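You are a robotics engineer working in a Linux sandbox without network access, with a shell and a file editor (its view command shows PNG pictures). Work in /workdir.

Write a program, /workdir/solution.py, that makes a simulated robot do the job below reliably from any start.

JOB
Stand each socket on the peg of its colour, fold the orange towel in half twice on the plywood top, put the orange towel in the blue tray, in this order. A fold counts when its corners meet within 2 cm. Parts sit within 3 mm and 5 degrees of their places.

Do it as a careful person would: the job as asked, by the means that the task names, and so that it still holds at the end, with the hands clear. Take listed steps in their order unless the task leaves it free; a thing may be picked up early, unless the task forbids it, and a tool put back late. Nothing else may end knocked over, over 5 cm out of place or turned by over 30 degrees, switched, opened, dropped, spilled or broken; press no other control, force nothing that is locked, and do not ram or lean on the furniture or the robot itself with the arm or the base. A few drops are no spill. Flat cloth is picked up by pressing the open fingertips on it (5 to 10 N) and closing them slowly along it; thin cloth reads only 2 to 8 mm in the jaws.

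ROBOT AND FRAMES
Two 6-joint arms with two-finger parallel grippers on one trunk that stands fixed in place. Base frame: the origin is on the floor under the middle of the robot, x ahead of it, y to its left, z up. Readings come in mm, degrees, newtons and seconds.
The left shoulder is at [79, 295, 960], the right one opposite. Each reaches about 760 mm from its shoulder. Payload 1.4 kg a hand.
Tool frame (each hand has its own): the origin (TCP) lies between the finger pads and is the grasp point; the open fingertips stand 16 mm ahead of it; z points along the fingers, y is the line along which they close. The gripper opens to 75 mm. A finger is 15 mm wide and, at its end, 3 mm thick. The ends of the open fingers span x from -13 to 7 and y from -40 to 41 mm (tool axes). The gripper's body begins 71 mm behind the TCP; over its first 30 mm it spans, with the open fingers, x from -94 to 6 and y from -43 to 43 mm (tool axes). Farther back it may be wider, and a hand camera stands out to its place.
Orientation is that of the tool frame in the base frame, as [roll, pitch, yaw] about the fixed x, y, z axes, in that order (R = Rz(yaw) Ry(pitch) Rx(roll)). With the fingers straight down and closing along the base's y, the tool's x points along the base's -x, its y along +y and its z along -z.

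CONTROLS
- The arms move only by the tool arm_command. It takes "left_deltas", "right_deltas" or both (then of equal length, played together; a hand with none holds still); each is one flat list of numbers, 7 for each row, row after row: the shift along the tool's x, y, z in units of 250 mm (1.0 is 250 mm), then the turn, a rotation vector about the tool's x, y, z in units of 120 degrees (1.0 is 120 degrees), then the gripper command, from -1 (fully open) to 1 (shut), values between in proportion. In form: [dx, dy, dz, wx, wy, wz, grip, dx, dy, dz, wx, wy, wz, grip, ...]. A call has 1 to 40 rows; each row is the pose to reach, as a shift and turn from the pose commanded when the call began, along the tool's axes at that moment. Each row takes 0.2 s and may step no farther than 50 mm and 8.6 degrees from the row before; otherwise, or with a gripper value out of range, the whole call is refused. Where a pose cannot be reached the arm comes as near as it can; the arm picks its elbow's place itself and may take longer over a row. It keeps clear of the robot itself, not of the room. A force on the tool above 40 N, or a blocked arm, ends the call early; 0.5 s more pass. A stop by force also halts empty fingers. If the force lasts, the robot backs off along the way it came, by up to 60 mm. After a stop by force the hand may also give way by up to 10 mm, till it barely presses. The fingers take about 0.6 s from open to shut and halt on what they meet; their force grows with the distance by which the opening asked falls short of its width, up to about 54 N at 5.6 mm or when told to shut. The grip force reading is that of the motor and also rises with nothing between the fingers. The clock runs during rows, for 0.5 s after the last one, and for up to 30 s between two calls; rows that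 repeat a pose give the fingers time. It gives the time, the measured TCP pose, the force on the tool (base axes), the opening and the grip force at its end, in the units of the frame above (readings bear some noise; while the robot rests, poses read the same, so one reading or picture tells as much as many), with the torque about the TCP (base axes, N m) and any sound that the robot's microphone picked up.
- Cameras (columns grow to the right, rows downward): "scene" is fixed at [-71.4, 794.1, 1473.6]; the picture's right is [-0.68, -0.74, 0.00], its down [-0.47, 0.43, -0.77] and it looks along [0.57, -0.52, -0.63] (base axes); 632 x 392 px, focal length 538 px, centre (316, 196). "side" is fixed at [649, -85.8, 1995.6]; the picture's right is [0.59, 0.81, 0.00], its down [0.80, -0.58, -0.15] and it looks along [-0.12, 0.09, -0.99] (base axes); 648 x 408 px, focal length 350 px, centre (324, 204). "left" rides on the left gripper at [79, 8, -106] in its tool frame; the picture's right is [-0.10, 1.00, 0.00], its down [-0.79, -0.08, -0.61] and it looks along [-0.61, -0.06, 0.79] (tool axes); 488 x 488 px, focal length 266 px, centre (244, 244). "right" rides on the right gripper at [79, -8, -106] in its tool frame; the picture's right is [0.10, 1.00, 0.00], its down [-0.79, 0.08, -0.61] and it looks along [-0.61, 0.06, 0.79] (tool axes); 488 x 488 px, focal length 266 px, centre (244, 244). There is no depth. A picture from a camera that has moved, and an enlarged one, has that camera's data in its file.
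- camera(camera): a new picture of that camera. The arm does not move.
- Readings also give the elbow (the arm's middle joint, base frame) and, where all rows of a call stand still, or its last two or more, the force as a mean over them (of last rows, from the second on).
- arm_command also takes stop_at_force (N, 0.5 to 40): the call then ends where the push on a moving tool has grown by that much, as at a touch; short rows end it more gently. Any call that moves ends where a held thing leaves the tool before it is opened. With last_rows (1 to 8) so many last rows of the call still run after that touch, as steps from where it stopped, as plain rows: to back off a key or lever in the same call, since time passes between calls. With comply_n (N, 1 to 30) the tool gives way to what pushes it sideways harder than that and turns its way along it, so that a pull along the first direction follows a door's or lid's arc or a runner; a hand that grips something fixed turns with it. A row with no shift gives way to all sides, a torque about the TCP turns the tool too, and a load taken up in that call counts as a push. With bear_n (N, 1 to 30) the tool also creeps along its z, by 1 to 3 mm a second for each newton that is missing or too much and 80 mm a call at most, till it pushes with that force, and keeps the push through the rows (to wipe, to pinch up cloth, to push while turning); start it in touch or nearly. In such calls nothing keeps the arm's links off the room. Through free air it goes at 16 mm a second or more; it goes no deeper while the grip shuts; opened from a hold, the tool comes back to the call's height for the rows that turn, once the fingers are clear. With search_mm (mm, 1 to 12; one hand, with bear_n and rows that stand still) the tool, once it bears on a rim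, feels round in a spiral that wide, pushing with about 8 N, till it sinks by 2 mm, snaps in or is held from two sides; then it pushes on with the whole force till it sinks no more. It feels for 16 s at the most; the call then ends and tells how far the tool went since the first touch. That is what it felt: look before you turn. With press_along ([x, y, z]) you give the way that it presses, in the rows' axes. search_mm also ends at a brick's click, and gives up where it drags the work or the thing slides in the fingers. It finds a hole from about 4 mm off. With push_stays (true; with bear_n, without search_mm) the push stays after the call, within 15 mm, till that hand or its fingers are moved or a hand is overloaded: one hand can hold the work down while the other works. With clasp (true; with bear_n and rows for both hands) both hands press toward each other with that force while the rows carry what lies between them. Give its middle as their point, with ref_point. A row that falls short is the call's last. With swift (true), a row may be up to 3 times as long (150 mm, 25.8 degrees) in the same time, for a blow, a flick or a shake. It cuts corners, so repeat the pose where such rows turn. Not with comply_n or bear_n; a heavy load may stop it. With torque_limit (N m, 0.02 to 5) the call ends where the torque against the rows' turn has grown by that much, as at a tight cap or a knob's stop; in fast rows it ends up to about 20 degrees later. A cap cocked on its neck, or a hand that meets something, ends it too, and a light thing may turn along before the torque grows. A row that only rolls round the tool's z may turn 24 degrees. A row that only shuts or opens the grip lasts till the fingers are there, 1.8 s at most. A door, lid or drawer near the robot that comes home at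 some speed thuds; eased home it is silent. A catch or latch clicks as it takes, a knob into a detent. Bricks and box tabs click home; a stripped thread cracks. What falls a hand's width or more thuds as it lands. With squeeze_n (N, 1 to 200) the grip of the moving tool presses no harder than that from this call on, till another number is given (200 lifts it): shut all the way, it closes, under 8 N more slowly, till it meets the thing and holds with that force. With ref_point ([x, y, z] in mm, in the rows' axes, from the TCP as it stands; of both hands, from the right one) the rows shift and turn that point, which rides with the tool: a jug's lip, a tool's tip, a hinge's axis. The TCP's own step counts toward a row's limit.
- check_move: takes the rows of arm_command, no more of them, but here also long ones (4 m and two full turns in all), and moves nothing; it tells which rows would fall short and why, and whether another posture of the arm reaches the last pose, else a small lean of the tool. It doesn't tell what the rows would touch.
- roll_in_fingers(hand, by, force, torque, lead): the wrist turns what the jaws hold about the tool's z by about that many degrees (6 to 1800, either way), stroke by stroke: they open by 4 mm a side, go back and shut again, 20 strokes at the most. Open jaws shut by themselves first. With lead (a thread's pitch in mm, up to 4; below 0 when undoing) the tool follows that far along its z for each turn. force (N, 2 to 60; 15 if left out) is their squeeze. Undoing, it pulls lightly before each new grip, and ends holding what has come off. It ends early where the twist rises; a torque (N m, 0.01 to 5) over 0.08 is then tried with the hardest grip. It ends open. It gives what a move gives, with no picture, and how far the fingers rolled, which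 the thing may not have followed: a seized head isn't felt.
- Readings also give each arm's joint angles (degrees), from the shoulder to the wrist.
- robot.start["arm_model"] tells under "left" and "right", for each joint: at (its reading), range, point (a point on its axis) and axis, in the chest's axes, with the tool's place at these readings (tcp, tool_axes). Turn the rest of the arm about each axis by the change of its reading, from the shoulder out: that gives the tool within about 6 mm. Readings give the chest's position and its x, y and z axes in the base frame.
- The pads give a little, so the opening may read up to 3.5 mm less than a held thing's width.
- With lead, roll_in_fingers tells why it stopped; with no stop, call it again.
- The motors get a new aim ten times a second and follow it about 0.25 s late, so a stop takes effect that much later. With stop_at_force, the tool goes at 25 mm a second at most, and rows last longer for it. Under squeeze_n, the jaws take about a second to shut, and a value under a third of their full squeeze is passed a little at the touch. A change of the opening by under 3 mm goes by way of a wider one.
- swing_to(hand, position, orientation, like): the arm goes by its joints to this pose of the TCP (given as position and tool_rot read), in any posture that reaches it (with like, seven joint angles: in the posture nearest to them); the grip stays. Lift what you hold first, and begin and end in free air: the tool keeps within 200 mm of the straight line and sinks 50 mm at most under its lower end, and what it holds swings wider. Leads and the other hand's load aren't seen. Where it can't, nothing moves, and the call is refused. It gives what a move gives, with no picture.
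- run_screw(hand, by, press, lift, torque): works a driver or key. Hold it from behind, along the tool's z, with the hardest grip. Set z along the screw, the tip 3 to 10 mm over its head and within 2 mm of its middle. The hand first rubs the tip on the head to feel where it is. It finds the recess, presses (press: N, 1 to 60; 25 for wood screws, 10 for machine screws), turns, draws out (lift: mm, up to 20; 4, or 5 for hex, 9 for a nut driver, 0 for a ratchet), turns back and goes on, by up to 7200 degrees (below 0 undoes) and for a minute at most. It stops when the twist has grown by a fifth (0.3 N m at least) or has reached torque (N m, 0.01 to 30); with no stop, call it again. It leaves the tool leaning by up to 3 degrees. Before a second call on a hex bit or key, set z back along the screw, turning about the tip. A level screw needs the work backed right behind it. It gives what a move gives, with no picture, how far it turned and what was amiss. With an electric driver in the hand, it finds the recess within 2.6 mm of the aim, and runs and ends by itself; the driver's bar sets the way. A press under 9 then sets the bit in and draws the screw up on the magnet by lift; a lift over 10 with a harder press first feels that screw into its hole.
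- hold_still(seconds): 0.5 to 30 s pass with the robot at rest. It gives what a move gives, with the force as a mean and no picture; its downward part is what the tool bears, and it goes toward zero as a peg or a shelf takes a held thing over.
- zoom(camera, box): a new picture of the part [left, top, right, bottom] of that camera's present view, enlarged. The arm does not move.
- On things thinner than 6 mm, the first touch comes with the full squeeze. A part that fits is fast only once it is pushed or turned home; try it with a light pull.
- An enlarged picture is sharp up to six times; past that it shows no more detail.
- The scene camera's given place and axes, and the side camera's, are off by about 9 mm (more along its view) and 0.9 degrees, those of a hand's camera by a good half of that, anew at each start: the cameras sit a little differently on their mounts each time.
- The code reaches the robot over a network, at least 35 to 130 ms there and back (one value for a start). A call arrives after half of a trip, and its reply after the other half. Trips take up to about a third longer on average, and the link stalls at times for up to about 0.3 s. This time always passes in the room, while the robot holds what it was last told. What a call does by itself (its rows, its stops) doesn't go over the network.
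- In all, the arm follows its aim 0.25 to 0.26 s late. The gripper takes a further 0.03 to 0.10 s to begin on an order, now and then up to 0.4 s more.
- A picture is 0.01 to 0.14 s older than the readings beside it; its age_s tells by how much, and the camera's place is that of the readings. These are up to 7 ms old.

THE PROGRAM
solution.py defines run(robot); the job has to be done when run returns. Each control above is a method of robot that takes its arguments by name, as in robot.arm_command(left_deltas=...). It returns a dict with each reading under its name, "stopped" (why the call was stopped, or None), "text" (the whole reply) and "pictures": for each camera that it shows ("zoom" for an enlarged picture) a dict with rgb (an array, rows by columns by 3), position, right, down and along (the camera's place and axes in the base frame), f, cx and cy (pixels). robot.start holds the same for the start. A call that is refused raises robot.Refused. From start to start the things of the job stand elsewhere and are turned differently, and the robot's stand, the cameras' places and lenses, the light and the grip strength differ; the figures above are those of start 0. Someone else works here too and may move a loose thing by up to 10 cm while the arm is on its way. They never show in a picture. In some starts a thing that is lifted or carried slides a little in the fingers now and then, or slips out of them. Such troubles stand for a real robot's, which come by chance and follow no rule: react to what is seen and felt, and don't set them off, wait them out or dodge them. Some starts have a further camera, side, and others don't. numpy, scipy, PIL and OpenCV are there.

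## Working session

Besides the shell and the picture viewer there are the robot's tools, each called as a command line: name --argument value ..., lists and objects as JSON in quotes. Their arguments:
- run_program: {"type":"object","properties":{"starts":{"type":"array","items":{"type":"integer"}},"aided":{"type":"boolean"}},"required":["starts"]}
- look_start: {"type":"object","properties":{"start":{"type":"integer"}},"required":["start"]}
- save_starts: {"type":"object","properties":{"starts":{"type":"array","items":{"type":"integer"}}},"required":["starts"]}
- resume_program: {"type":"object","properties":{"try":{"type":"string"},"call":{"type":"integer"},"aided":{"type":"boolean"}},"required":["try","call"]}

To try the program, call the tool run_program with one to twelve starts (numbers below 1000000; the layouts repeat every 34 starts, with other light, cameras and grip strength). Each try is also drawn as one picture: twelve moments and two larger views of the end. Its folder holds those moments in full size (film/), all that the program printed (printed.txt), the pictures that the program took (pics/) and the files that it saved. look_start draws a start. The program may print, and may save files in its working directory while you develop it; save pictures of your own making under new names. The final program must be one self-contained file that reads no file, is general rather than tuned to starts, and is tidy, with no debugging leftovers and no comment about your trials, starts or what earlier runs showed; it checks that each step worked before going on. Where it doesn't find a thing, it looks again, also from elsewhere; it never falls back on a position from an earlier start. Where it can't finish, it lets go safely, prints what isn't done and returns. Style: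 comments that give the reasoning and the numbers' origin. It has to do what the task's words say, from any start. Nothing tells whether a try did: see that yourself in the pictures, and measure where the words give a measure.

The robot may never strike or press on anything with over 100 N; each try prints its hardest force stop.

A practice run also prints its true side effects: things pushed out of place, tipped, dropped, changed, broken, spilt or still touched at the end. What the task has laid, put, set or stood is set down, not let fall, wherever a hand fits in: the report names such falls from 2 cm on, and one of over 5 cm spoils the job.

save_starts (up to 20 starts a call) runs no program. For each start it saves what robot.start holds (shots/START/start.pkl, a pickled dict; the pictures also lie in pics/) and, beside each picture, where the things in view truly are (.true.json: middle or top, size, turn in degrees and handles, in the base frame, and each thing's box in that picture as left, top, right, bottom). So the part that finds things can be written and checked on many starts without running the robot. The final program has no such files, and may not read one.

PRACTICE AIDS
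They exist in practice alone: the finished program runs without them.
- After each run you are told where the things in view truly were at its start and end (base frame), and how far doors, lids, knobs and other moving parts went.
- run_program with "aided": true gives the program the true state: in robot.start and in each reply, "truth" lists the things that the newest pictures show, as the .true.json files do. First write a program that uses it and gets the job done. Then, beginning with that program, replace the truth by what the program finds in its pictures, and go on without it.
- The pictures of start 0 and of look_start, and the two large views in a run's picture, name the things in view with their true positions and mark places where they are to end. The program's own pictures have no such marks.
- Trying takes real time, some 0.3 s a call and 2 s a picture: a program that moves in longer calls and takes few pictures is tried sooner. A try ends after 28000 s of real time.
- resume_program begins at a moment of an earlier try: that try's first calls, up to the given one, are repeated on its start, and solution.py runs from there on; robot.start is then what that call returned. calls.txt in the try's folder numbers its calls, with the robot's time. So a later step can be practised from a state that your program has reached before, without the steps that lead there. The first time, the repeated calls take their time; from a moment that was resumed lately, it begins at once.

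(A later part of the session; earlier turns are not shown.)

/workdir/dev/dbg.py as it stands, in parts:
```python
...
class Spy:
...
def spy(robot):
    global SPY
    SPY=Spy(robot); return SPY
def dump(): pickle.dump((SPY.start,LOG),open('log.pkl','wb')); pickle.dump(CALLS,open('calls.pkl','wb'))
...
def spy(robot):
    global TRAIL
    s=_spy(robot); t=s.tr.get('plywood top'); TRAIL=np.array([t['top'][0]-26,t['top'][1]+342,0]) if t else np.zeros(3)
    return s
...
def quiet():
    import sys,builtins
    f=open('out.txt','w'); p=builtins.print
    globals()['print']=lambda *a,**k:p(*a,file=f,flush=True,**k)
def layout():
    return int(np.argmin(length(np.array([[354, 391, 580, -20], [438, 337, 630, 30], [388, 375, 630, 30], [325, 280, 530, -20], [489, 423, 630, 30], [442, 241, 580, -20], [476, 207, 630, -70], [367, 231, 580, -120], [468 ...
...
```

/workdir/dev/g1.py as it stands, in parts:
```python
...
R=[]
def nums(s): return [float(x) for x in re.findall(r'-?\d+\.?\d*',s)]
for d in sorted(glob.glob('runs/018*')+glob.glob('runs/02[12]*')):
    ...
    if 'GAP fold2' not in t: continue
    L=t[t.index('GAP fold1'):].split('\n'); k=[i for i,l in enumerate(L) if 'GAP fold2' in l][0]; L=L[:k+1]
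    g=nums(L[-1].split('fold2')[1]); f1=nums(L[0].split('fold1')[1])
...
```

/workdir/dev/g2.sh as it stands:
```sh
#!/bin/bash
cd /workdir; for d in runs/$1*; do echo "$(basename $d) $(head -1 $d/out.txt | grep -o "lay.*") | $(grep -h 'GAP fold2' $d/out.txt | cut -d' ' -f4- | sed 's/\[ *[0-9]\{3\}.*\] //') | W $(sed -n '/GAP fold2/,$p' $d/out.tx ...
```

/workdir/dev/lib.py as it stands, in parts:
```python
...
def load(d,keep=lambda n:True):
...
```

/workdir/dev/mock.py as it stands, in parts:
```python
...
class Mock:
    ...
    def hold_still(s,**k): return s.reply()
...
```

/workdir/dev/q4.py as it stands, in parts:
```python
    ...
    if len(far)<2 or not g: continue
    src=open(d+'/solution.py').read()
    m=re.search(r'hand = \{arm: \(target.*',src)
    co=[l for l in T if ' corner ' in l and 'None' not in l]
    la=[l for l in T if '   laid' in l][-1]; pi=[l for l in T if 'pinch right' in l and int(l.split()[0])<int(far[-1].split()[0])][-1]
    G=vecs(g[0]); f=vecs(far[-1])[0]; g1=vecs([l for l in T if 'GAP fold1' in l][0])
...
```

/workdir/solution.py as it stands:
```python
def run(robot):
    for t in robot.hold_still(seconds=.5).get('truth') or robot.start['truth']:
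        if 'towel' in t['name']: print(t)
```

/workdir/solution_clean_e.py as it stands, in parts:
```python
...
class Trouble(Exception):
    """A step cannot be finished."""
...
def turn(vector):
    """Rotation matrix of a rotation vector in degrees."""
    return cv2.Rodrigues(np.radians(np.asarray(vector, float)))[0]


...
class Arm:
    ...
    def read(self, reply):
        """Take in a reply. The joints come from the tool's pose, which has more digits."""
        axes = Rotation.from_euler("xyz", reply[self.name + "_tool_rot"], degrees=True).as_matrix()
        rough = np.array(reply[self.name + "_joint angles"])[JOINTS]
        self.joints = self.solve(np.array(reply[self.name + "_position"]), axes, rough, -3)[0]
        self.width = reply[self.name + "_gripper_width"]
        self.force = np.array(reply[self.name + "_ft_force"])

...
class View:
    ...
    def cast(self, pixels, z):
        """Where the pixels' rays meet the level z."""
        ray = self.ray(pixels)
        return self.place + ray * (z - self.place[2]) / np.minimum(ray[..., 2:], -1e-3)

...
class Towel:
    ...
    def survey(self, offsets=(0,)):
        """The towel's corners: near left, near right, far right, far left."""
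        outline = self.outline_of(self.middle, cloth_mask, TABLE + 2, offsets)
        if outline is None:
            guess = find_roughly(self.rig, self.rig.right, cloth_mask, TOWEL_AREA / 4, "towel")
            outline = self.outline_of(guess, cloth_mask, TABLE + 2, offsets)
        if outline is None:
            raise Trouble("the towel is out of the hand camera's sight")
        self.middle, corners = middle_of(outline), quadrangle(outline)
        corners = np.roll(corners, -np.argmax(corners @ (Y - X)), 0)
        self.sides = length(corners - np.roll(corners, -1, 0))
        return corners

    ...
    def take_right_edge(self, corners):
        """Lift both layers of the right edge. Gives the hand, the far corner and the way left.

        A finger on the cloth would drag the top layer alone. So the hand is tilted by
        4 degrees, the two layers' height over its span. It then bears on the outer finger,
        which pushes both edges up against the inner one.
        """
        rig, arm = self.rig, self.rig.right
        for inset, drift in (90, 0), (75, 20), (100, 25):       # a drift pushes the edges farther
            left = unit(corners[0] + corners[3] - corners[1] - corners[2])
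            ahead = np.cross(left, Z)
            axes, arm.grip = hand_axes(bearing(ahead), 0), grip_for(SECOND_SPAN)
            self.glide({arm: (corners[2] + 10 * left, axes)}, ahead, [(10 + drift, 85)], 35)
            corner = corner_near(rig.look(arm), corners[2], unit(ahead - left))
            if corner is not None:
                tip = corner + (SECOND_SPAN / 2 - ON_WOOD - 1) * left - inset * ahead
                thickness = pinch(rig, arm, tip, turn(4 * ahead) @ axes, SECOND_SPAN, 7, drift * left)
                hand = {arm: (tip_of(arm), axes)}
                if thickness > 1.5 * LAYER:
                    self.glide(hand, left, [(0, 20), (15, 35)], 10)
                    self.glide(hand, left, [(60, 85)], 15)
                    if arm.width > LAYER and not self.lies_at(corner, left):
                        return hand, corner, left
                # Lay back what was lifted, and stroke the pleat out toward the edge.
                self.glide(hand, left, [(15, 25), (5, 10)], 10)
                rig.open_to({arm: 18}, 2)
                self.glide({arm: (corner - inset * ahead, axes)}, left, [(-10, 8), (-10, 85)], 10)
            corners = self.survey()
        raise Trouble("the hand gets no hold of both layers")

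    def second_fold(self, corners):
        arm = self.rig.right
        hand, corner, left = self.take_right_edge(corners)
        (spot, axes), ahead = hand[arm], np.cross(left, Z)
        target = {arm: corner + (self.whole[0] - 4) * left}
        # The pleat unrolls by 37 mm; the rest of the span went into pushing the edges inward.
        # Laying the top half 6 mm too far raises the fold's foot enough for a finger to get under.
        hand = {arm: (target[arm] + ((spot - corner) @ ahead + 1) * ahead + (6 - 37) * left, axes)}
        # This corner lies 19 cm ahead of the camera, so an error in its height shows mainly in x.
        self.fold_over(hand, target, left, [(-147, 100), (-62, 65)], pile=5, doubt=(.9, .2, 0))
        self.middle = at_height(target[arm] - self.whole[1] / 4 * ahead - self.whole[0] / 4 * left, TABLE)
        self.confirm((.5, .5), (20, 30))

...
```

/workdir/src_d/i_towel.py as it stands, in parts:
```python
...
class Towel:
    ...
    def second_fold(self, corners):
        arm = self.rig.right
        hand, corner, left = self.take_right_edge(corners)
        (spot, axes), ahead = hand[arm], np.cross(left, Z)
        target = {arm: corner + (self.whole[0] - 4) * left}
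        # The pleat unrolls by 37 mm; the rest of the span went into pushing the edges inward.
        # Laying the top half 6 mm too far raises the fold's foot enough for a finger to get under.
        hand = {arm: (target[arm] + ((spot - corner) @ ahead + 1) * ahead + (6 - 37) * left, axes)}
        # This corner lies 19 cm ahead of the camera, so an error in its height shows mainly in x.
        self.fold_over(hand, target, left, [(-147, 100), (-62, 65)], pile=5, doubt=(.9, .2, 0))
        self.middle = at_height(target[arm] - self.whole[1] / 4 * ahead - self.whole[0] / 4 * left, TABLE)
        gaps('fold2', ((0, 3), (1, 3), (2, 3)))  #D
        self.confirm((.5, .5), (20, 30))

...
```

```bash
cd /workdir && cp solution_clean_e.py solution.py; sed -n '/GAP fold1/,/GAP fold2/p' runs/074_start332/out.txt | cut -c1-160; cat > dev/f2.py <<'E'
import glob,re,numpy as np,sys
np.set_printoptions(precision=1,suppress=True,linewidth=200)
nums=lambda s:[float(x) for x in re.findall(r'-?\d+\.?\d*',s)]
rows=[]
for f in sorted(glob.glob('/workdir/runs/*/out.txt')+glob.glob('/workdir/runs/*/printed.txt')):
    t=open(f).read()
    if 'GAP fold1' not in t or 'GAP fold2' not in t or 'missed' in t: continue
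    src=open(f.rsplit('/',1)[0]+'/solution.py').read()
    if 'turn(4 * ahead)' not in src: continue
    L=t[t.index('GAP fold1'):].split('\n'); g=lambda k:[l[l.index(k)+len(k):] for l in L if k in l][0]
    try:
        c3=nums(g('GAP fold1'))[6:8]; lift=nums(g(' lifted')); pin=nums(g('pinch right')); tch=nums(g('touch')); far=nums(g('far right')); gap=nums(g('GAP fold2')); laid=nums(g('  laid')); cor=nums(g('corner')); tw=nums(g('towel'))
        bias=6 if '(6 - 37)' in src else 0
        rows.append([lift[10]-c3[1],far[2],far[2]+cor[1],pin[0],pin[2],pin[3],tch[1],tch[2],tch[3],laid[1],(gap[4]+gap[7])/2-bias,(gap[3]+gap[6])/2]); print(f[14:26],np.array(rows[-1]))
    except Exception as e: print(f,e)
print('drag farY farY+cor thick pinY pinZ tchY tchZ tilt laidY gapY gapX'); R=np.array(rows); print(R.mean(0),R.std(0)); print(np.corrcoef(R.T)[[0,10]].round(2)*100)
E
python dev/f2.py
```

```text
199 GAP fold1 [-2  2  2] [1 3 4] [500 107 736] 0.51 747.0
201 towel [376. 160. 372. 158.]
203   corner [-5.1 -2.8  0. ]
206   at [-2.  -0.3  1.1]
207   touch [-2.4 -0.4  0.6] 3.88 [0.5 1.  8.3]
208   pinch right 5.0 [-3.7  1.5  0.1]
210   w 4.8
211 lifted [[497, 97, 737], [469, -229, 821], [459, -232, 812], [498, 95, 736]] 840.0
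212   left behind 0.0
214   far right 4.8 [-0.3  2.5  0. ]
215   laid [-0.3 -0.4 13.8]
216 laid [[497, 98, 737], [483, 30, 766], [486, 30, 744], [499, 96, 736]] 766.0
220 GAP fold2 [-2  2  1] [-3  7  1] [-2  2  5] [501 111 736] 0.26 754.0
022_start160 [-10.    5.6   1.6   5.7   2.2   0.    0.6   0.5   3.5   0.7   3.5  -2. ]
022_start161 [-12.    4.1  -3.9   6.5   1.1  -2.9  -0.1  -2.5   3.7  -1.4  -0.5   0. ]
022_start162 [-10.    3.1   0.9   5.    2.4   0.5   0.2   1.    3.8  -0.1   5.   -2. ]
022_start163 [-13.    0.5  -3.    4.7   1.3  -2.    0.1  -2.1   3.6  -1.6   4.5  -4.5]
022_start164 [-9.   4.5 -0.6  4.6  1.  -0.1 -0.6  0.3  3.8 -0.2  4.   2. ]
022_start166 [ -5.    4.5   5.6   4.5   0.9  -1.2   0.6  -0.2   3.6  -3.3   7.  -10. ]
022_start167 [-11.   -0.5  -2.9   4.6   1.8  -0.1   0.4   0.4   4.   -2.8  -4.    6. ]
022_start168 [-11.    0.3  -2.3   4.3   1.6   2.8   0.5   3.    3.6   0.3   9.   -3. ]
022_start169 [-11.    2.5   1.2   6.2   1.2   0.2   0.8   0.5   3.8  -0.2  10.    3. ]
022_start185 [-9.  -2.7 -8.1  5.5  1.7  0.6 -1.3  0.8  3.9 -0.8  1.  -2.5]
071_start257 [-12.   -1.7  -0.4   4.7   0.6   0.6   0.1   1.    3.4   1.4  13.    0. ]
071_start258 [-12.   -0.4  -3.1   5.3   0.8  -1.1   0.1  -1.1   3.5   1.5  13.5   0. ]
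071_start259 [-10.    0.8  -2.8   4.8  -0.6  -1.8   0.9  -1.7   3.6  -2.3  15.5  -8.5]
071_start260 [-10.    0.4  -7.5   4.8   3.9   0.7   1.2   1.3   4.1   2.1  14.   -3. ]
071_start261 [-13.   -2.5  -1.3   5.3  -1.4   1.9  -0.9   2.9   3.7  -1.2  15.5  -2. ]
071_start262 [-10.    1.5   2.3   5.5   1.5   0.8   0.2   1.1   3.8   1.6   6.    4.5]
071_start263 [-14.    4.   -0.1   5.7  -0.3  -1.8  -0.2  -1.4   3.8  -3.    6.   -2.5]
071_start264 [-12.    1.1   0.1   4.8  -0.1   0.8  -1.3   1.2   3.7  -3.7  18.   -2. ]
071_start265 [-10.    6.2   0.3   5.6   1.2  -0.5  -0.5  -0.3   3.8  -0.8  10.5  -1.5]
071_start266 [-10.    3.1   1.1   4.1   3.    1.5   1.4   1.2   3.   -0.7  12.5   1.5]
071_start267 [-12.    2.5   1.1   5.6   0.6   0.2  -1.    0.1   3.6  -0.   14.5  -2.5]
071_start268 [-8.   9.1  6.6  7.   1.8  0.1  0.7  0.9  3.9 -3.1  5.  -5.5]
074_start331 [-12.    2.2   0.6   4.9   1.   -1.3  -0.5  -1.2   3.8  -3.1  -3.   -2. ]
074_start332 [-12.    2.5  -0.3   5.    1.5   0.1  -0.4   0.6   3.9  -0.4  -1.5  -2.5]
drag farY farY+cor thick pinY pinZ tchY tchZ tilt laidY gapY gapX
[-10.8   2.1  -0.6   5.2   1.2  -0.1   0.    0.3   3.7  -0.9   7.5  -1.6] [1.9 2.8 3.3 0.7 1.1 1.3 0.7 1.4 0.2 1.7 6.2 3.5]
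[[100.  39.  35.  -4.  37.   9.  34.  16.   9.  -7.  -8. -32.]
 [ -8. -21.   1. -15. -29.  33.   6.  29. -36.  22. 100. -21.]]
```

```bash
cd /workdir && grep -n "ahead + 1) \* ahead" runs/071_start257/solution.py runs/022_start160/solution.py runs/042_start293/solution.py | cut -c1-220; bash dev/g2.sh 071 | cut -c1-150;  bash dev/g2.sh 074 | cut -c1-150; bash dev/g2.sh 022 | cut -c1-150; ls runs | sed -n '/^043/,/^071/p' | tr '\n' ' '
```

```text
runs/071_start257/solution.py:1697:        hand = {arm: (target[arm] + ((spot - corner) @ ahead + 1) * ahead - VAR['lay'] * left, axes)}
runs/042_start293/solution.py:1669:        hand = {arm: (target[arm] + ((spot - corner) @ ahead + 1) * ahead - 35 * left, axes)}
071_start257 lay': 26} | [-2 1 1] [-1 15 0] [ 1 11 6] 0.26 756.0 | W 3.1 3.5 3.5 | [-1 1 1] [ 2 11 3] [2 9 6] 0.27 757.0 The job is done. 
071_start258 lay': 22} | [-3 2 1] [ 0 14 0] [ 0 13 4] 0.26 754.0 | W 3.3 3.6 4.0 | [-2 2 1] [2 6 2] [2 6 4] 0.26 757.0 The job is done. 
071_start259 lay': 30} | [-4 3 1] [-7 17 1] [-10 14 12] 0.26 755.0 | W 4.8 | [-2 2 1] [-1 10 2] [-4 10 10] 0.26 757.0 The job is done. 
071_start260 lay': 26} | [-4 2 1] [-3 16 0] [-3 12 6] 0.27 760.0 | W 3.3 3.6 3.3 | [-3 2 1] [ 2 13 2] [ 0 12 7] 0.26 758.0 The job is done. 
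071_start261 lay': 22} | [-4 1 1] [-3 18 0] [-1 13 5] 0.27 758.0 | W 5.3 | [-3 2 1] [1 7 3] [0 6 5] 0.27 757.0 The job is done. 
071_start262 lay': 30} | [-1 1 1] [4 9 2] [5 3 6] 0.26 754.0 | W 5.1 | [-1 1 1] [5 5 3] [4 3 5] 0.27 756.0 The job is done. 
071_start263 lay': 26} | [-3 3 1] [-3 7 3] [-2 5 10] 0.26 757.0 | W 6.1 | [-2 3 1] [0 6 3] [-1 4 6] 0.26 757.0 Setback: the red socket has slipped fro
071_start264 lay': 22} | [-1 2 1] [-3 21 0] [-1 15 7] 0.26 755.0 | W 3.7 | [0 3 1] [0 9 2] [0 7 6] 0.26 757.0 The job is done. 
071_start265 lay': 30} | [-4 4 1] [ 0 11 2] [-3 10 4] 0.26 753.0 | W 3.6 | [-4 2 1] [1 5 2] [-2 5 4] 0.26 756.0 The job is done. 
071_start266 lay': 26} | [-2 3 1] [ 1 15 0] [ 2 10 6] 0.26 757.0 | W 3.0 3.2 3.5 | [-2 2 1] [ 3 13 1] [ 2 12 5] 0.26 759.0 The job is done. 
071_start267 lay': 22} | [-4 3 1] [-3 16 0] [-2 13 5] 0.26 753.0 | W 3.4 | [-2 2 1] [0 8 2] [-1 8 5] 0.26 756.0 The job is done. 
071_start268 lay': 30} | [-5 5 1] [-6 7 2] [-5 3 5] 0.26 754.0 | W 5.9 | [-4 5 1] [-5 6 3] [-6 6 5] 0.26 757.0 The job is done. 
074_start331 | [-4 4 1] [-3 6 2] [-1 0 7] 0.27 760.0 | W 5.9 | [-2 4 1] [-1 6 3] [-2 4 6] 0.26 756.0 Setback: the white socket has slipped from the fi
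074_start332 | [-2 2 1] [-3 7 1] [-2 2 5] 0.26 754.0 | W 5.3 | [0 3 1] [1 7 2] [0 6 4] 0.26 757.0 The job is done. 
022_start160 | [-4 4 1] [-1 4 2] [-3 3 6] 0.26 756.0 | W 3.7 | [-4 3 1] [-1 6 2] [-4 5 4] 0.26 758.0 The job is done. 
022_start161 | [-1 0 2] [0 1 3] [ 0 -2 5] 0.26 751.0 | W 3.7 | [-1 2 1] [1 3 3] [-1 2 5] 0.26 756.0 The job is done. 
022_start162 | [-3 2 1] [-3 7 2] [-1 3 5] 0.26 751.0 | W 4.0 | [-1 3 1] [1 7 3] [0 6 5] 0.26 756.0 The job is done. 
022_start163 | [-4 3 1] [-5 7 2] [-4 2 5] 0.26 760.0 | W 5.5 | [-3 3 1] [-4 5 3] [-6 4 5] 0.26 757.0 The job is done. 
022_start164 | [-3 2 1] [1 7 2] [3 1 5] 0.26 755.0 | W 6.3 | [-2 2 1] [2 4 2] [2 2 6] 0.26 756.0 The job is done. 
022_start165 | | W | Stopped: not on their pegs: green. Not done: the sockets on their pegs, the first fold, the second fold, the towel in the tray. 
022_start166 | [-4 3 2] [-9 8 2] [-11 6 8] 0.27 755.0 | W 6.4 | [-3 4 2] [-8 8 3] [-11 6 7] 0.26 758.0 The job is done. 
022_start167 | [0 1 2] [ 6 -2 2] [ 6 -6 5] 0.26 752.0 | W 6.3 | [0 3 2] [5 2 3] [4 0 5] 0.26 756.0 The job is done. 
022_start168 | [-4 3 1] [-2 10 2] [-4 8 7] 0.26 755.0 | W 5.9 | [-4 2 1] [-2 6 2] [-4 6 6] 0.26 757.0 The job is done. 
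022_start169 | [-5 2 1] [ 2 13 0] [4 7 4] 0.27 760.0 | W 3.4 | [-5 1 1] [4 5 2] [3 4 4] 0.26 761.0 The job is done. 
022_start185 | [-1 -1 2] [-2 2 2] [-3 0 6] 0.26 755.0 | W 6.0 | [-1 2 1] [-2 5 3] [-3 3 5] 0.26 756.0 The job is done. 
022_start192 | | W | Stopped: the hands get no hold of the towel. Not done: the first fold, the second fold, the towel in the tray. 
043_start293 044_start293 046_start293 047_start298 048_start293 049_start298 050_start298 051_start245 052_start229 053_start293 054_start298 055_start245 056_start229 057_start298 058_start245 059_start229 060_start298 061_start298 062_start245 063_start298 064_start245 065_start229 066_start298 067_start245 068_start229 069_start298 070_start293 071_start257 
```

```bash
cd /workdir && python - <<'E'
s=open('dev/f2.py').read()
s=s.replace("bias=6 if '(6 - 37)' in src else 0","bias=35-(31 if '(6 - 37)' in src else nums(t.split('\\n')[0].split('lay')[1])[0] if 'VAR[\\'lay' in src else float(re.search(r'ahead - (\\d+) \\* left',src).group(1)))")
s=s.replace("; print(f[14:26],np.array(rows[-1]))","")
s+='''
names='drag farY farY+cor thick pinY pinZ tchY tchZ tilt laidY'.split()
import itertools
y=R[:,10]; print(y); out=[]
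for k in 1,2,3:
    for c in itertools.combinations(range(10),k):
        A=np.c_[R[:,c],np.ones(len(R))]; H=A@np.linalg.pinv(A); e=(y-H@y)/(1-np.diag(H)); out.append((round(e.std(),2),[names[i] for i in c],np.linalg.lstsq(A,y,rcond=None)[0]))
for o in sorted(out,key=lambda o:o[0])[:8]: print(o)
'''
open('dev/f3.py','w').write(s)
E
grep -n "left, axes)}" runs/022_start160/solution.py | cut -c1-200; python dev/f3.py
```

```text
1639:            self.glide({arm: (corners[2] + 10 * left, axes)}, ahead, [(10 + drift, 85)], 35)
1666:        hand = {arm: (target[arm] + ((spot - corner) @ ahead + 2) * ahead - 32 * left, axes)}
drag farY farY+cor thick pinY pinZ tchY tchZ tilt laidY gapY gapX
[-10.8   2.1  -0.6   5.2   1.2  -0.1   0.    0.3   3.7  -0.9   1.9  -1.6] [1.9 2.8 3.3 0.7 1.1 1.3 0.7 1.4 0.2 1.7 3.7 3.5]
[[100.  39.  35.  -4.  37.   9.  34.  16.   9.  -7.  20. -32.]
 [ 20.  -4.  10. -25. -11.  26.  28.  23. -24.  19. 100. -40.]]
[ 0.5 -3.5  2.   1.5  1.   4.  -7.   6.   7.  -2.   4.   0.5 10.5  5.   2.5  1.  -3.   5.   5.5  3.5  1.5  0.  -1.   0.5]
(np.float64(3.85), ['drag'], array([0.4, 6.1]))
(np.float64(3.85), ['tchY'], array([1.4, 1.8]))
(np.float64(3.88), ['drag', 'thick'], array([ 0.4, -1.3, 12.7]))
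(np.float64(3.88), ['thick', 'pinY', 'tchY'], array([-1.3, -1.2,  2.3,  9.9]))
(np.float64(3.88), ['pinY', 'pinZ', 'tchY'], array([-1.6,  1. ,  2.6,  3.7]))
(np.float64(3.89), ['thick'], array([-1.4,  8.9]))
(np.float64(3.89), ['pinY', 'tchY'], array([-1.2,  2.4,  3.2]))
(np.float64(3.89), ['pinZ', 'tchY'], array([0.8, 1.4, 1.9]))
```

```bash
cd /workdir; cat > solution.py <<'E'
def run(robot):
    robot.hold_still(seconds=.5)
E
```

```text
(no output)
```

resume_program --try "075_start342" --call 225

```text
start 342: the program ran to its end; ended at 373 s after 1 calls; force stops 0; side effects: shop towel is still touched; picture: runs/080_start342/film.png
truly, at the start (base frame, mm): orange banded socket middle [388.0, 375.0, 754.0], turned 93.0 degrees; purple banded socket middle [527.0, 425.0, 754.0], turned -3.0 degrees; yellow banded socket middle [383.0, 291.0, 754.0], turned -177.0 degrees; green banded socket middle [458.0, 490.0, 754.0], turned 8.0 degrees; blue banded socket middle [427.0, 203.0, 754.0], turned -83.0 degrees; red banded socket middle [462.0, 424.0, 754.0], turned -93.0 degrees; white banded socket middle [469.0, 318.0, 754.0], turned -150.0 degrees; orange towel middle [563.0, 11.0, 736.0], its own corners [[383.0, 175.0, 736.0], [428.0, -192.0, 736.0], [744.0, -154.0, 736.0], [697.0, 214.0, 736.0]], 99% lying open; plywood top top [630.0, 30.0, 735.0], turned -90.0 degrees; blue tray top [523.0, -377.0, 739.0], turned -92.0 degrees
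truly, at the end (base frame, mm): orange banded socket middle [604.0, 480.0, 766.0], turned 98.0 degrees; purple banded socket middle [604.0, 444.0, 766.0], turned -3.0 degrees; yellow banded socket middle [604.0, 408.0, 766.0], turned -166.0 degrees; green banded socket middle [605.0, 372.0, 766.0], turned -10.0 degrees; blue banded socket middle [604.0, 334.0, 766.0], turned -66.0 degrees; red banded socket middle [605.0, 295.0, 766.0], turned -111.0 degrees; white banded socket middle [603.0, 252.0, 766.0], turned -156.0 degrees; orange towel middle [461.0, 118.0, 742.0], its own corners [[532.0, 196.0, 737.0], [540.0, 214.0, 736.0], [538.0, 212.0, 739.0], [535.0, 194.0, 736.0]], 25% lying open; plywood top top [630.0, 30.0, 735.0], turned -90.0 degrees; blue tray middle [523.0, -377.0, 750.0], turned -92.0 degrees
```

resume_program --try "075_start342" --call 232

```text
start 342: the program ran to its end; ended at 392 s after 1 calls; force stops 0; side effects: none; picture: runs/081_start342/film.png
truly, at the start (base frame, mm): orange banded socket middle [388.0, 375.0, 754.0], turned 93.0 degrees; purple banded socket middle [527.0, 425.0, 754.0], turned -3.0 degrees; yellow banded socket middle [383.0, 291.0, 754.0], turned -177.0 degrees; green banded socket middle [458.0, 490.0, 754.0], turned 8.0 degrees; blue banded socket middle [427.0, 203.0, 754.0], turned -83.0 degrees; red banded socket middle [462.0, 424.0, 754.0], turned -93.0 degrees; white banded socket middle [469.0, 318.0, 754.0], turned -150.0 degrees; orange towel middle [563.0, 11.0, 736.0], its own corners [[383.0, 175.0, 736.0], [428.0, -192.0, 736.0], [744.0, -154.0, 736.0], [697.0, 214.0, 736.0]], 99% lying open; plywood top top [630.0, 30.0, 735.0], turned -90.0 degrees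; blue tray top [523.0, -377.0, 739.0], turned -92.0 degrees
truly, at the end (base frame, mm): orange banded socket middle [604.0, 480.0, 766.0], turned 98.0 degrees; purple banded socket middle [604.0, 444.0, 766.0], turned -3.0 degrees; yellow banded socket middle [604.0, 408.0, 766.0], turned -166.0 degrees; green banded socket middle [605.0, 372.0, 766.0], turned -10.0 degrees; blue banded socket middle [604.0, 334.0, 766.0], turned -66.0 degrees; red banded socket middle [605.0, 295.0, 766.0], turned -111.0 degrees; white banded socket middle [603.0, 252.0, 766.0], turned -156.0 degrees; orange towel middle [511.0, -385.0, 744.0], its own corners [[588.0, -318.0, 742.0], [600.0, -296.0, 740.0], [597.0, -295.0, 742.0], [587.0, -304.0, 740.0]], 26% lying open; plywood top top [630.0, 30.0, 735.0], turned -90.0 degrees; blue tray top [523.0, -377.0, 739.0], turned -92.0 degrees; blue tray middle [523.0, -377.0, 750.0], turned -92.0 degrees
```

```bash
cd /workdir && cp solution_clean_e.py solution.py
```

```text
(no output)
```

```bash
cd /workdir && python - <<'E'
def sub(f,a,b):
    s=open(f).read(); assert s.count(a)==1,(f,a,s.count(a)); open(f,'w').write(s.replace(a,b))
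sub('src/i_towel.py','''        # Laying the top half 6 mm too far raises the fold's foot enough for a finger to get under.
''','''        # The top half is laid 3 mm too far, since a grip at the fold can only draw it back.
''')
sub('src/i_towel.py','(6 - 37)','(3 - 37)')
E
cat > /tmp/q.py <<'E'
import pickle,numpy as np,cv2,glob,warnings; warnings.simplefilter('ignore')
np.set_printoptions(precision=2,suppress=True,linewidth=200)
R=pickle.load(open('/tmp/cast.pkl','rb')); O=[]
for r in R:
    for cam in 'left','right':
        if cam not in r or len(r[cam][0])<6: continue
        fs=sorted(glob.glob(r['d']+f'/pics/*_{cam}.png'))[1:4]; N=[];B=[]
        for f in fs:
            g=cv2.imread(f).astype(np.float32)[...,1]; hp=g-cv2.GaussianBlur(g,(0,0),2)
            e=cv2.blur(hp*hp,(21,21))**.5; m=cv2.blur(g,(21,21))
            N.append(np.percentile(e[m>60],5) if (m>60).any() else np.nan)
            s=cv2.GaussianBlur(g,(0,0),.7); gr=np.hypot(cv2.Sobel(s,-1,1,0),cv2.Sobel(s,-1,0,1))/8; k=np.ones((11,11)); c=cv2.dilate(s,k)-cv2.erode(s,k)
            q=(gr/np.maximum(c,1))[210:330][(c[210:330]>35)&(gr[210:330]>=cv2.dilate(gr,np.ones((1,7)))[210:330])]
            B.append(.4/np.percentile(q,60))
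        O.append((r['n']+(cam=='right')*.5,np.nanmedian(N),np.median(B),np.nanmedian(r[cam][0][1:,1,1])))
O=np.array(O); print(np.nanpercentile(O[:,1:],[0,1,5,50,95,99,100],0).T)
for k in 1,2,3: o=np.argsort(np.nan_to_num(O[:,k],nan=np.nanmedian(O[:,k]))); print(O[o[-5:]][:,[0,k]].tolist().__repr__()[:0],O[o[-5:]][:,[0,k]].T,O[o[:3]][:,[0,k]].T)
E
python /tmp/q.py
```

```text
[[  0.65   0.67   0.7    1.26   2.18   2.36   2.46]
 [  1.16   1.19   1.23   1.4    1.61   1.67   1.76]
 [ 88.85  95.27 102.97 126.44 155.19 175.68 220.39]]
 [[225.5   64.   239.   249.    45.5 ]
 [  2.37   2.38   2.38   2.43   2.46]] [[137.    20.5  115.5 ]
 [  0.65   0.66   0.67]]
 [[ 75.5  192.5    7.   164.    32.  ]
 [  1.67   1.69   1.71   1.75   1.76]] [[159.   330.   295.  ]
 [  1.16   1.19   1.19]]
 [[111.5  227.5  215.5  204.5  235.  ]
 [175.77 176.42 178.4  179.63 220.39]] [[ 85.   246.    89.5 ]
 [ 88.85  91.03  91.63]]
```

```bash
cd /workdir && grep -n "(3 - 37)" src/i_towel.py | cut -c1-60; cat > dev/e21.py <<'E'
_run=run
_send=Rig.send
def _capped(self,*a,**k):
    if SPY.n>560: raise Trouble('capped')
    return _send(self,*a,**k)
Rig.send=_capped
KINDS=[('dark',[.55]*3,0,0),('bright',[1.65]*3,0,0),('blur',[1]*3,.9,3.5),('warm',[1.22,1,.8],0,0),('cold',[.8,1,1.2],0,0),('magenta',[1.15,.95,1.12],0,0),('green',[.88,1.05,.88],0,0)]
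def spoil(r):
    for p in (r.get('pictures') or {}).values():
        i=p['rgb'].astype(np.float32)*KIND[1]
        if KIND[2]: i=cv2.GaussianBlur(i,(0,0),KIND[2])+np.random.normal(0,KIND[3],i.shape)
        p['rgb']=np.clip(i+.5,0,255).astype(np.uint8)
def run(robot):
    global KIND
    s=spy(robot); quiet(); KIND=KINDS[(layout()+3)%34%7]; print(0,'lay',KIND[0]); spoil(s.start)
    note0=Spy.note; Spy.note=lambda s,r:(spoil(r),note0(s,r))
    try: _run(s)
    finally: dump()
E
bash dev/mk.sh e21.py
```

```text
217:        hand = {arm: (target[arm] + ((spot - corner) @ a
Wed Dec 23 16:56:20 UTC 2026
```

run_program --starts '[269,270,271,272,273,274,275]' --aided true

```text
start 269: the program ran to its end; ended at 485 s after 323 calls; force stops 0; side effects: none; picture: runs/082_start269/film.png
truly, at the start (base frame, mm): orange banded socket middle [445.0, 84.0, 754.0], turned -158.0 degrees; purple banded socket middle [404.0, 274.0, 754.0], turned -34.0 degrees; yellow banded socket middle [453.0, 198.0, 754.0], turned -175.0 degrees; green banded socket middle [453.0, 311.0, 754.0], turned 16.0 degrees; blue banded socket middle [352.0, 329.0, 754.0], turned -91.0 degrees; red banded socket middle [459.0, 262.0, 754.0], turned 76.0 degrees; white banded socket middle [375.0, 172.0, 754.0], turned 19.0 degrees; orange towel middle [530.0, -135.0, 736.0], its own corners [[350.0, 29.0, 736.0], [394.0, -338.0, 736.0], [710.0, -300.0, 736.0], [664.0, 67.0, 736.0]], 99% lying open; plywood top top [580.0, -120.0, 735.0], turned -90.0 degrees; blue tray top [500.0, -510.0, 739.0], turned -79.0 degrees; socket set leaflet middle [734.0, 285.0, 868.0], turned -90.0 degrees
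truly, at the end (base frame, mm): orange banded socket middle [554.0, 329.0, 766.0], turned -125.0 degrees; purple banded socket middle [554.0, 294.0, 766.0], turned -33.0 degrees; yellow banded socket middle [554.0, 258.0, 766.0], turned -165.0 degrees; green banded socket middle [555.0, 222.0, 766.0], turned -12.0 degrees; blue banded socket middle [555.0, 184.0, 766.0], turned -113.0 degrees; red banded socket middle [554.0, 145.0, 766.0], turned 66.0 degrees; white banded socket middle [554.0, 102.0, 766.0], turned 19.0 degrees; orange towel middle [499.0, -522.0, 743.0], its own corners [[548.0, -412.0, 741.0], [558.0, -424.0, 743.0], [558.0, -427.0, 745.0], [553.0, -415.0, 740.0]], 27% lying open; plywood top top [580.0, -120.0, 735.0], turned -90.0 degrees; blue tray top [500.0, -510.0, 739.0], turned -79.0 degrees; blue tray middle [500.0, -510.0, 750.0], turned -79.0 degrees

start 270: the program ran to its end; ended at 37 s after 23 calls; force stops 0; side effects: none; picture: runs/082_start270/film.png
truly, at the start (base frame, mm): orange banded socket middle [349.0, 224.0, 754.0], turned 126.0 degrees; purple banded socket middle [421.0, 323.0, 754.0], turned -10.0 degrees; yellow banded socket middle [499.0, 489.0, 754.0], turned -129.0 degrees; green banded socket middle [334.0, 471.0, 754.0], turned 85.0 degrees; blue banded socket middle [437.0, 208.0, 754.0], turned -47.0 degrees; red banded socket middle [373.0, 378.0, 754.0], turned 50.0 degrees; white banded socket middle [373.0, 285.0, 754.0], turned -17.0 degrees; orange towel middle [480.0, -35.0, 736.0], its own corners [[300.0, 129.0, 736.0], [345.0, -238.0, 736.0], [660.0, -200.0, 736.0], [614.0, 168.0, 736.0]], 99% lying open; plywood top top [530.0, -20.0, 735.0], turned -90.0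 degrees; blue tray top [577.0, -395.0, 739.0], turned -79.0 degrees
truly, at the end (base frame, mm): orange banded socket middle [349.0, 224.0, 754.0], turned 126.0 degrees; purple banded socket middle [421.0, 323.0, 754.0], turned -10.0 degrees; yellow banded socket middle [499.0, 489.0, 754.0], turned -129.0 degrees; green banded socket middle [334.0, 471.0, 754.0], turned 85.0 degrees; blue banded socket middle [437.0, 208.0, 754.0], turned -47.0 degrees; red banded socket middle [373.0, 378.0, 754.0], turned 50.0 degrees; white banded socket middle [373.0, 285.0, 754.0], turned -17.0 degrees; orange towel middle [480.0, -35.0, 736.0], its own corners [[300.0, 129.0, 736.0], [345.0, -238.0, 736.0], [660.0, -200.0, 736.0], [614.0, 168.0, 736.0]], 99% lying open; plywood top top [530.0, -20.0, 735.0], turned -90.0 degrees; blue tray top [577.0, -395.0, 739.0], turned -79.0 degrees; blue tray middle [577.0, -395.0, 750.0], turned -79.0 degrees; socket set leaflet middle [684.0, 385.0, 868.0], turned -90.0 degrees

start 271: the program ran to its end; ended at 428 s after 269 calls; force stops 0; side effects: none; picture: runs/082_start271/film.png
truly, at the start (base frame, mm): orange banded socket middle [352.0, 437.0, 754.0], turned -166.0 degrees; purple banded socket middle [416.0, 259.0, 754.0], turned -177.0 degrees; yellow banded socket middle [390.0, 311.0, 754.0], turned 178.0 degrees; green banded socket middle [456.0, 426.0, 754.0], turned 55.0 degrees; blue banded socket middle [364.0, 218.0, 754.0], turned -103.0 degrees; red banded socket middle [541.0, 609.0, 754.0], turned 51.0 degrees; white banded socket middle [372.0, 371.0, 754.0], turned 24.0 degrees; orange towel middle [530.0, 15.0, 736.0], its own corners [[350.0, 179.0, 736.0], [395.0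, -188.0, 736.0], [710.0, -150.0, 736.0], [664.0, 217.0, 736.0]], 99% lying open; plywood top top [580.0, 30.0, 735.0], turned -90.0 degrees; blue tray top [506.0, -380.0, 739.0], turned -88.0 degrees
truly, at the end (base frame, mm): orange banded socket middle [555.0, 479.0, 766.0], turned -171.0 degrees; purple banded socket middle [555.0, 445.0, 766.0], turned -155.0 degrees; yellow banded socket middle [554.0, 408.0, 766.0], turned -172.0 degrees; green banded socket middle [554.0, 372.0, 766.0], turned 45.0 degrees; blue banded socket middle [554.0, 335.0, 766.0], turned -84.0 degrees; red banded socket middle [554.0, 295.0, 766.0], turned 19.0 degrees; white banded socket middle [554.0, 252.0, 766.0], turned 5.0 degrees; orange towel middle [495.0, -380.0, 743.0], its own corners [[563.0, -289.0, 741.0], [575.0, -289.0, 741.0], [573.0, -289.0, 744.0], [566.0, -292.0, 740.0]], 26% lying open; plywood top top [580.0, 30.0, 735.0], turned -90.0 degrees; blue tray top [506.0, -380.0, 739.0], turned -88.0 degrees; blue tray middle [506.0, -380.0, 750.0], turned -88.0 degrees

start 272: the program ran to its end; ended at 415 s after 262 calls; force stops 0; side effects: none; picture: runs/082_start272/film.png
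truly, at the start (base frame, mm): orange banded socket middle [354.0, 391.0, 754.0], turned 40.0 degrees; purple banded socket middle [463.0, 305.0, 754.0], turned -70.0 degrees; yellow banded socket middle [406.0, 165.0, 754.0], turned 175.0 degrees; green banded socket middle [435.0, 350.0, 754.0], turned -17.0 degrees; blue banded socket middle [372.0, 215.0, 754.0], turned 150.0 degrees; red banded socket middle [399.0, 481.0, 754.0], turned -172.0 degrees; white banded socket middle [436.0, 412.0, 754.0], turned -25.0 degrees; orange towel middle [530.0, -35.0, 736.0], its own corners [[350.0, 129.0, 736.0], [395.0, -238.0, 736.0], [710.0, -200.0, 736.0], [664.0, 168.0, 736.0]], 99% lying open; plywood top top [580.0, -20.0, 735.0], turned -90.0 degrees; blue tray top [621.0, -439.0, 739.0], turned -87.0 degrees
truly, at the end (base frame, mm): orange banded socket middle [553.0, 429.0, 766.0], turned 38.0 degrees; purple banded socket middle [553.0, 395.0, 766.0], turned -59.0 degrees; yellow banded socket middle [553.0, 359.0, 766.0], turned -157.0 degrees; green banded socket middle [555.0, 322.0, 766.0], turned -22.0 degrees; blue banded socket middle [554.0, 285.0, 766.0], turned 115.0 degrees; red banded socket middle [554.0, 245.0, 766.0], turned 155.0 degrees; white banded socket middle [553.0, 202.0, 766.0], turned -52.0 degrees; orange towel middle [609.0, -445.0, 743.0], its own corners [[688.0, -359.0, 741.0], [690.0, -359.0, 743.0], [689.0, -361.0, 745.0], [692.0, -365.0, 740.0]], 26% lying open; plywood top top [580.0, -20.0, 735.0], turned -90.0 degrees; blue tray top [621.0, -439.0, 739.0], turned -87.0 degrees; blue tray middle [621.0, -439.0, 750.0], turned -87.0 degrees; socket set leaflet middle [705.0, 392.0, 868.0], turned -89.0 degrees

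start 273: the program ran to its end; ended at 437 s after 270 calls; force stops 0; side effects: none; picture: runs/082_start273/film.png
truly, at the start (base frame, mm): orange banded socket middle [438.0, 337.0, 754.0], turned -89.0 degrees; purple banded socket middle [406.0, 266.0, 754.0], turned 160.0 degrees; yellow banded socket middle [514.0, 394.0, 754.0], turned -169.0 degrees; green banded socket middle [535.0, 225.0, 754.0], turned -122.0 degrees; blue banded socket middle [474.0, 550.0, 754.0], turned 178.0 degrees; red banded socket middle [522.0, 310.0, 754.0], turned -94.0 degrees; white banded socket middle [530.0, 502.0, 754.0], turned -23.0 degrees; orange towel middle [580.0, 15.0, 736.0], its own corners [[400.0, 179.0, 736.0], [445.0, -188.0, 736.0], [760.0, -150.0, 736.0], [714.0, 217.0, 736.0]], 99% lying open; plywood top top [630.0, 30.0, 735.0], turned -90.0 degrees; blue tray top [576.0, -365.0, 739.0], turned -92.0 degrees
truly, at the end (base frame, mm): orange banded socket middle [605.0, 480.0, 766.0], turned -76.0 degrees; purple banded socket middle [604.0, 445.0, 766.0], turned -179.0 degrees; yellow banded socket middle [605.0, 409.0, 766.0], turned 178.0 degrees; green banded socket middle [605.0, 371.0, 766.0], turned -104.0 degrees; blue banded socket middle [604.0, 334.0, 766.0], turned 150.0 degrees; red banded socket middle [604.0, 295.0, 766.0], turned -92.0 degrees; white banded socket middle [604.0, 252.0, 766.0], turned -50.0 degrees; orange towel middle [575.0, -372.0, 743.0], its own corners [[666.0, -298.0, 741.0], [668.0, -298.0, 743.0], [665.0, -299.0, 745.0], [669.0, -303.0, 740.0]], 26% lying open; plywood top top [630.0, 30.0, 735.0], turned -90.0 degrees; blue tray top [576.0, -365.0, 739.0], turned -92.0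 degrees; blue tray middle [576.0, -365.0, 750.0], turned -92.0 degrees

start 274: the program ran to its end; ended at 419 s after 272 calls; force stops 0; side effects: none; picture: runs/082_start274/film.png
truly, at the start (base frame, mm): orange banded socket middle [388.0, 375.0, 754.0], turned 93.0 degrees; purple banded socket middle [527.0, 425.0, 754.0], turned -3.0 degrees; yellow banded socket middle [383.0, 291.0, 754.0], turned -177.0 degrees; green banded socket middle [458.0, 490.0, 754.0], turned 8.0 degrees; blue banded socket middle [427.0, 203.0, 754.0], turned -83.0 degrees; red banded socket middle [462.0, 424.0, 754.0], turned -93.0 degrees; white banded socket middle [469.0, 318.0, 754.0], turned -150.0 degrees; orange towel middle [563.0, 11.0, 736.0], its own corners [[383.0, 175.0, 736.0], [428.0, -192.0, 736.0], [744.0, -154.0, 736.0], [697.0, 214.0, 736.0]], 99% lying open; plywood top top [630.0, 30.0, 735.0], turned -90.0 degrees; blue tray top [523.0, -377.0, 739.0], turned -92.0 degrees
truly, at the end (base frame, mm): orange banded socket middle [603.0, 479.0, 766.0], turned 98.0 degrees; purple banded socket middle [604.0, 445.0, 766.0], turned -2.0 degrees; yellow banded socket middle [604.0, 409.0, 766.0], turned -166.0 degrees; green banded socket middle [604.0, 372.0, 766.0], turned -10.0 degrees; blue banded socket middle [604.0, 334.0, 766.0], turned -66.0 degrees; red banded socket middle [604.0, 295.0, 766.0], turned -111.0 degrees; white banded socket middle [604.0, 252.0, 766.0], turned -157.0 degrees; orange towel middle [512.0, -383.0, 743.0], its own corners [[586.0, -292.0, 741.0], [585.0, -290.0, 743.0], [583.0, -292.0, 745.0], [588.0, -297.0, 740.0]], 25% lying open; plywood top top [630.0, 30.0, 735.0], turned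 -90.0 degrees; blue tray top [523.0, -377.0, 739.0], turned -92.0 degrees; blue tray middle [523.0, -377.0, 750.0], turned -92.0 degrees

start 275: the program ran to its end; ended at 451 s after 278 calls; force stops 0; side effects: none; picture: runs/082_start275/film.png
truly, at the start (base frame, mm): orange banded socket middle [325.0, 280.0, 754.0], turned -61.0 degrees; purple banded socket middle [420.0, 410.0, 754.0], turned 162.0 degrees; yellow banded socket middle [353.0, 348.0, 754.0], turned -1.0 degrees; green banded socket middle [430.0, 209.0, 754.0], turned -9.0 degrees; blue banded socket middle [347.0, 504.0, 754.0], turned 27.0 degrees; red banded socket middle [337.0, 167.0, 754.0], turned -95.0 degrees; white banded socket middle [443.0, 497.0, 754.0], turned 82.0 degrees; orange towel middle [480.0, -35.0, 736.0], its own corners [[300.0, 129.0, 736.0], [345.0, -238.0, 736.0], [660.0, -200.0, 736.0], [614.0, 167.0, 736.0]], 99% lying open; plywood top top [530.0, -20.0, 735.0], turned -90.0 degrees; blue tray top [501.0, -416.0, 739.0], turned -107.0 degrees; socket set leaflet middle [684.0, 385.0, 868.0], turned -90.0 degrees
truly, at the end (base frame, mm): orange banded socket middle [504.0, 429.0, 766.0], turned -41.0 degrees; purple banded socket middle [504.0, 394.0, 766.0], turned 157.0 degrees; yellow banded socket middle [504.0, 358.0, 766.0], turned -13.0 degrees; green banded socket middle [505.0, 322.0, 766.0], turned 7.0 degrees; blue banded socket middle [505.0, 284.0, 766.0], turned -6.0 degrees; red banded socket middle [504.0, 245.0, 766.0], turned -80.0 degrees; white banded socket middle [504.0, 202.0, 766.0], turned 42.0 degrees; orange towel middle [488.0, -423.0, 743.0], its own corners [[583.0, -354.0, 741.0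], [583.0, -352.0, 742.0], [580.0, -352.0, 744.0], [583.0, -358.0, 740.0]], 26% lying open; plywood top top [530.0, -20.0, 735.0], turned -90.0 degrees; blue tray top [501.0, -416.0, 739.0], turned -107.0 degrees; blue tray middle [501.0, -416.0, 750.0], turned -107.0 degrees; socket set leaflet middle [684.0, 385.0, 868.0], turned -90.0 degrees
```

```bash
cd /workdir; n=$(ls runs | tail -1 | cut -c1-3); bash dev/g2.sh $n | cut -c1-330; grep -E " (rail|cal) " runs/$n*/out.txt | cut -c15-200
```

```text
082_start269 lay dark | [-6 3 1] [-3 1 2] [-2 -3 5] 0.26 762.0 | W 2.0 4.1 3.4 | [-5 3 1] [ 5 -9 3] [ 5 -12 5] 0.27 764.0 Stopped: the towel lies in the tray, but its halves have slid 2 cm apart. Not done: the folded towel in the tray. 
082_start270 lay bright | | W | Stopped: the towel is nowhere to be seen. Not done: the sockets on their pegs, the first fold, the second fold, the folded towel in the tray. 
082_start271 lay blur | [-3 2 1] [ 6 13 0] [ 7 10 4] 0.27 755.0 | W 5.9 | [-3 3 1] [9 3 1] [7 3 4] 0.26 756.0 The job is done. 
082_start272 lay warm | [-5 4 1] [-2 2 2] [-1 -3 6] 0.26 761.0 | W 3.8 | [-4 6 1] [-2 6 3] [-3 4 5] 0.26 757.0 The job is done. 
082_start273 lay cold | [-4 4 1] [-3 3 3] [-4 0 5] 0.26 753.0 | W 5.8 | [-3 5 1] [-1 5 3] [-4 4 5] 0.26 757.0 The job is done. 
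082_start274 lay magenta | [-3 4 1] [-5 6 2] [-6 3 6] 0.26 757.0 | W 4.1 | [-2 5 1] [-3 7 3] [-5 5 5] 0.25 757.0 The job is done. 
082_start275 lay green | [-2 3 1] [-4 3 3] [-5 3 4] 0.26 756.0 | W 6.0 | [0 4 1] [0 6 2] [-3 6 4] 0.26 758.0 Setback: the yellow socket has slipped from the fingers. The job is done. 
269/out.txt:25 rail [7, 6, 6, 6, 7, 7, 6] [-0.  -0.1  0.1  4.4 -1.   1.   4.9 -6.4 -5.   0.3  0.   0.   1.6] 0.3
269/out.txt:206 cal [2, 3, 1, 2, 2, 2] [-0.  -0.1  0.   1.   2.1  0.1  4.   2.4 -4.5 -0.1 -0.1 -0.3 -0.6] 0.55
271/out.txt:25 rail [7, 7, 6, 7, 6, 7, 6] [-0.   0.   0.1  1.7 -0.1  2.3  7.4 -0.6 -8.8  0.   0.3  0.   0.9] 0.35
271/out.txt:177 cal [2, 1, 3, 2, 1, 1, 1] [-0.  -0.  -0.   0.8  0.8 -0.5 -4.7  0.7  3.8 -0.1  0.2  0.1 -1.9] 0.56
272/out.txt:24 rail [7, 7, 7, 7, 7, 7, 7] [-0.   0.1  0.1  0.4  1.1  3.8  2.9  2.8 -0.6 -0.4 -0.2 -0.1  2.2] 0.23
272/out.txt:168 cal [2, 4, 3, 2, 1, 1, 1] [ 0.   0.   0.   1.5 -0.6 -4.  11.8 -0.6 -9.   0.1  0.3 -0.1 -1.2] 0.56
273/out.txt:27 rail [7, 7, 7, 7, 7, 6, 6] [-0.  -0.1 -0.1 -3.1  0.  -2.3 -6.3  0.8  6.7 -0.2  0.1  0.   0.8] 0.18
273/out.txt:179 cal [3, 2, 3, 3, 2, 1, 1] [-0.  -0.1  0.1  0.4  2.9 -0.2 -5.4  4.2 -2.5  0.2 -0.3 -0.3 -1.9] 0.64
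274/out.txt:30 rail [7, 7, 6, 7, 6, 5, 7] [-0.  -0.   0.   0.5 -0.3  1.4 -4.3  3.5  0.   0.   0.1  0.   0.5] 0.2
274/out.txt:176 cal [2, 1, 2, 2, 1, 2] [-0.   0.1  0.1  3.3  0.7  4.7 -1.7 -4.4 -2.8  0.5  0.1  0.1 -1.7] 0.64
275/out.txt:29 rail [7, 7, 6, 7, 6, 7, 7] [-0.  -0.  -0.   1.6 -0.4  2.4  0.4  3.  -3.2 -0.4  0.3 -0.   0.3] 0.29
275/out.txt:186 cal [3, 3, 3, 3, 2, 1, 1] [ 0.  -0.  -0.1 -1.1 -0.1 -2.9  1.3  2.7 -2.6 -0.   0.2  0.  -0.8] 0.57
```

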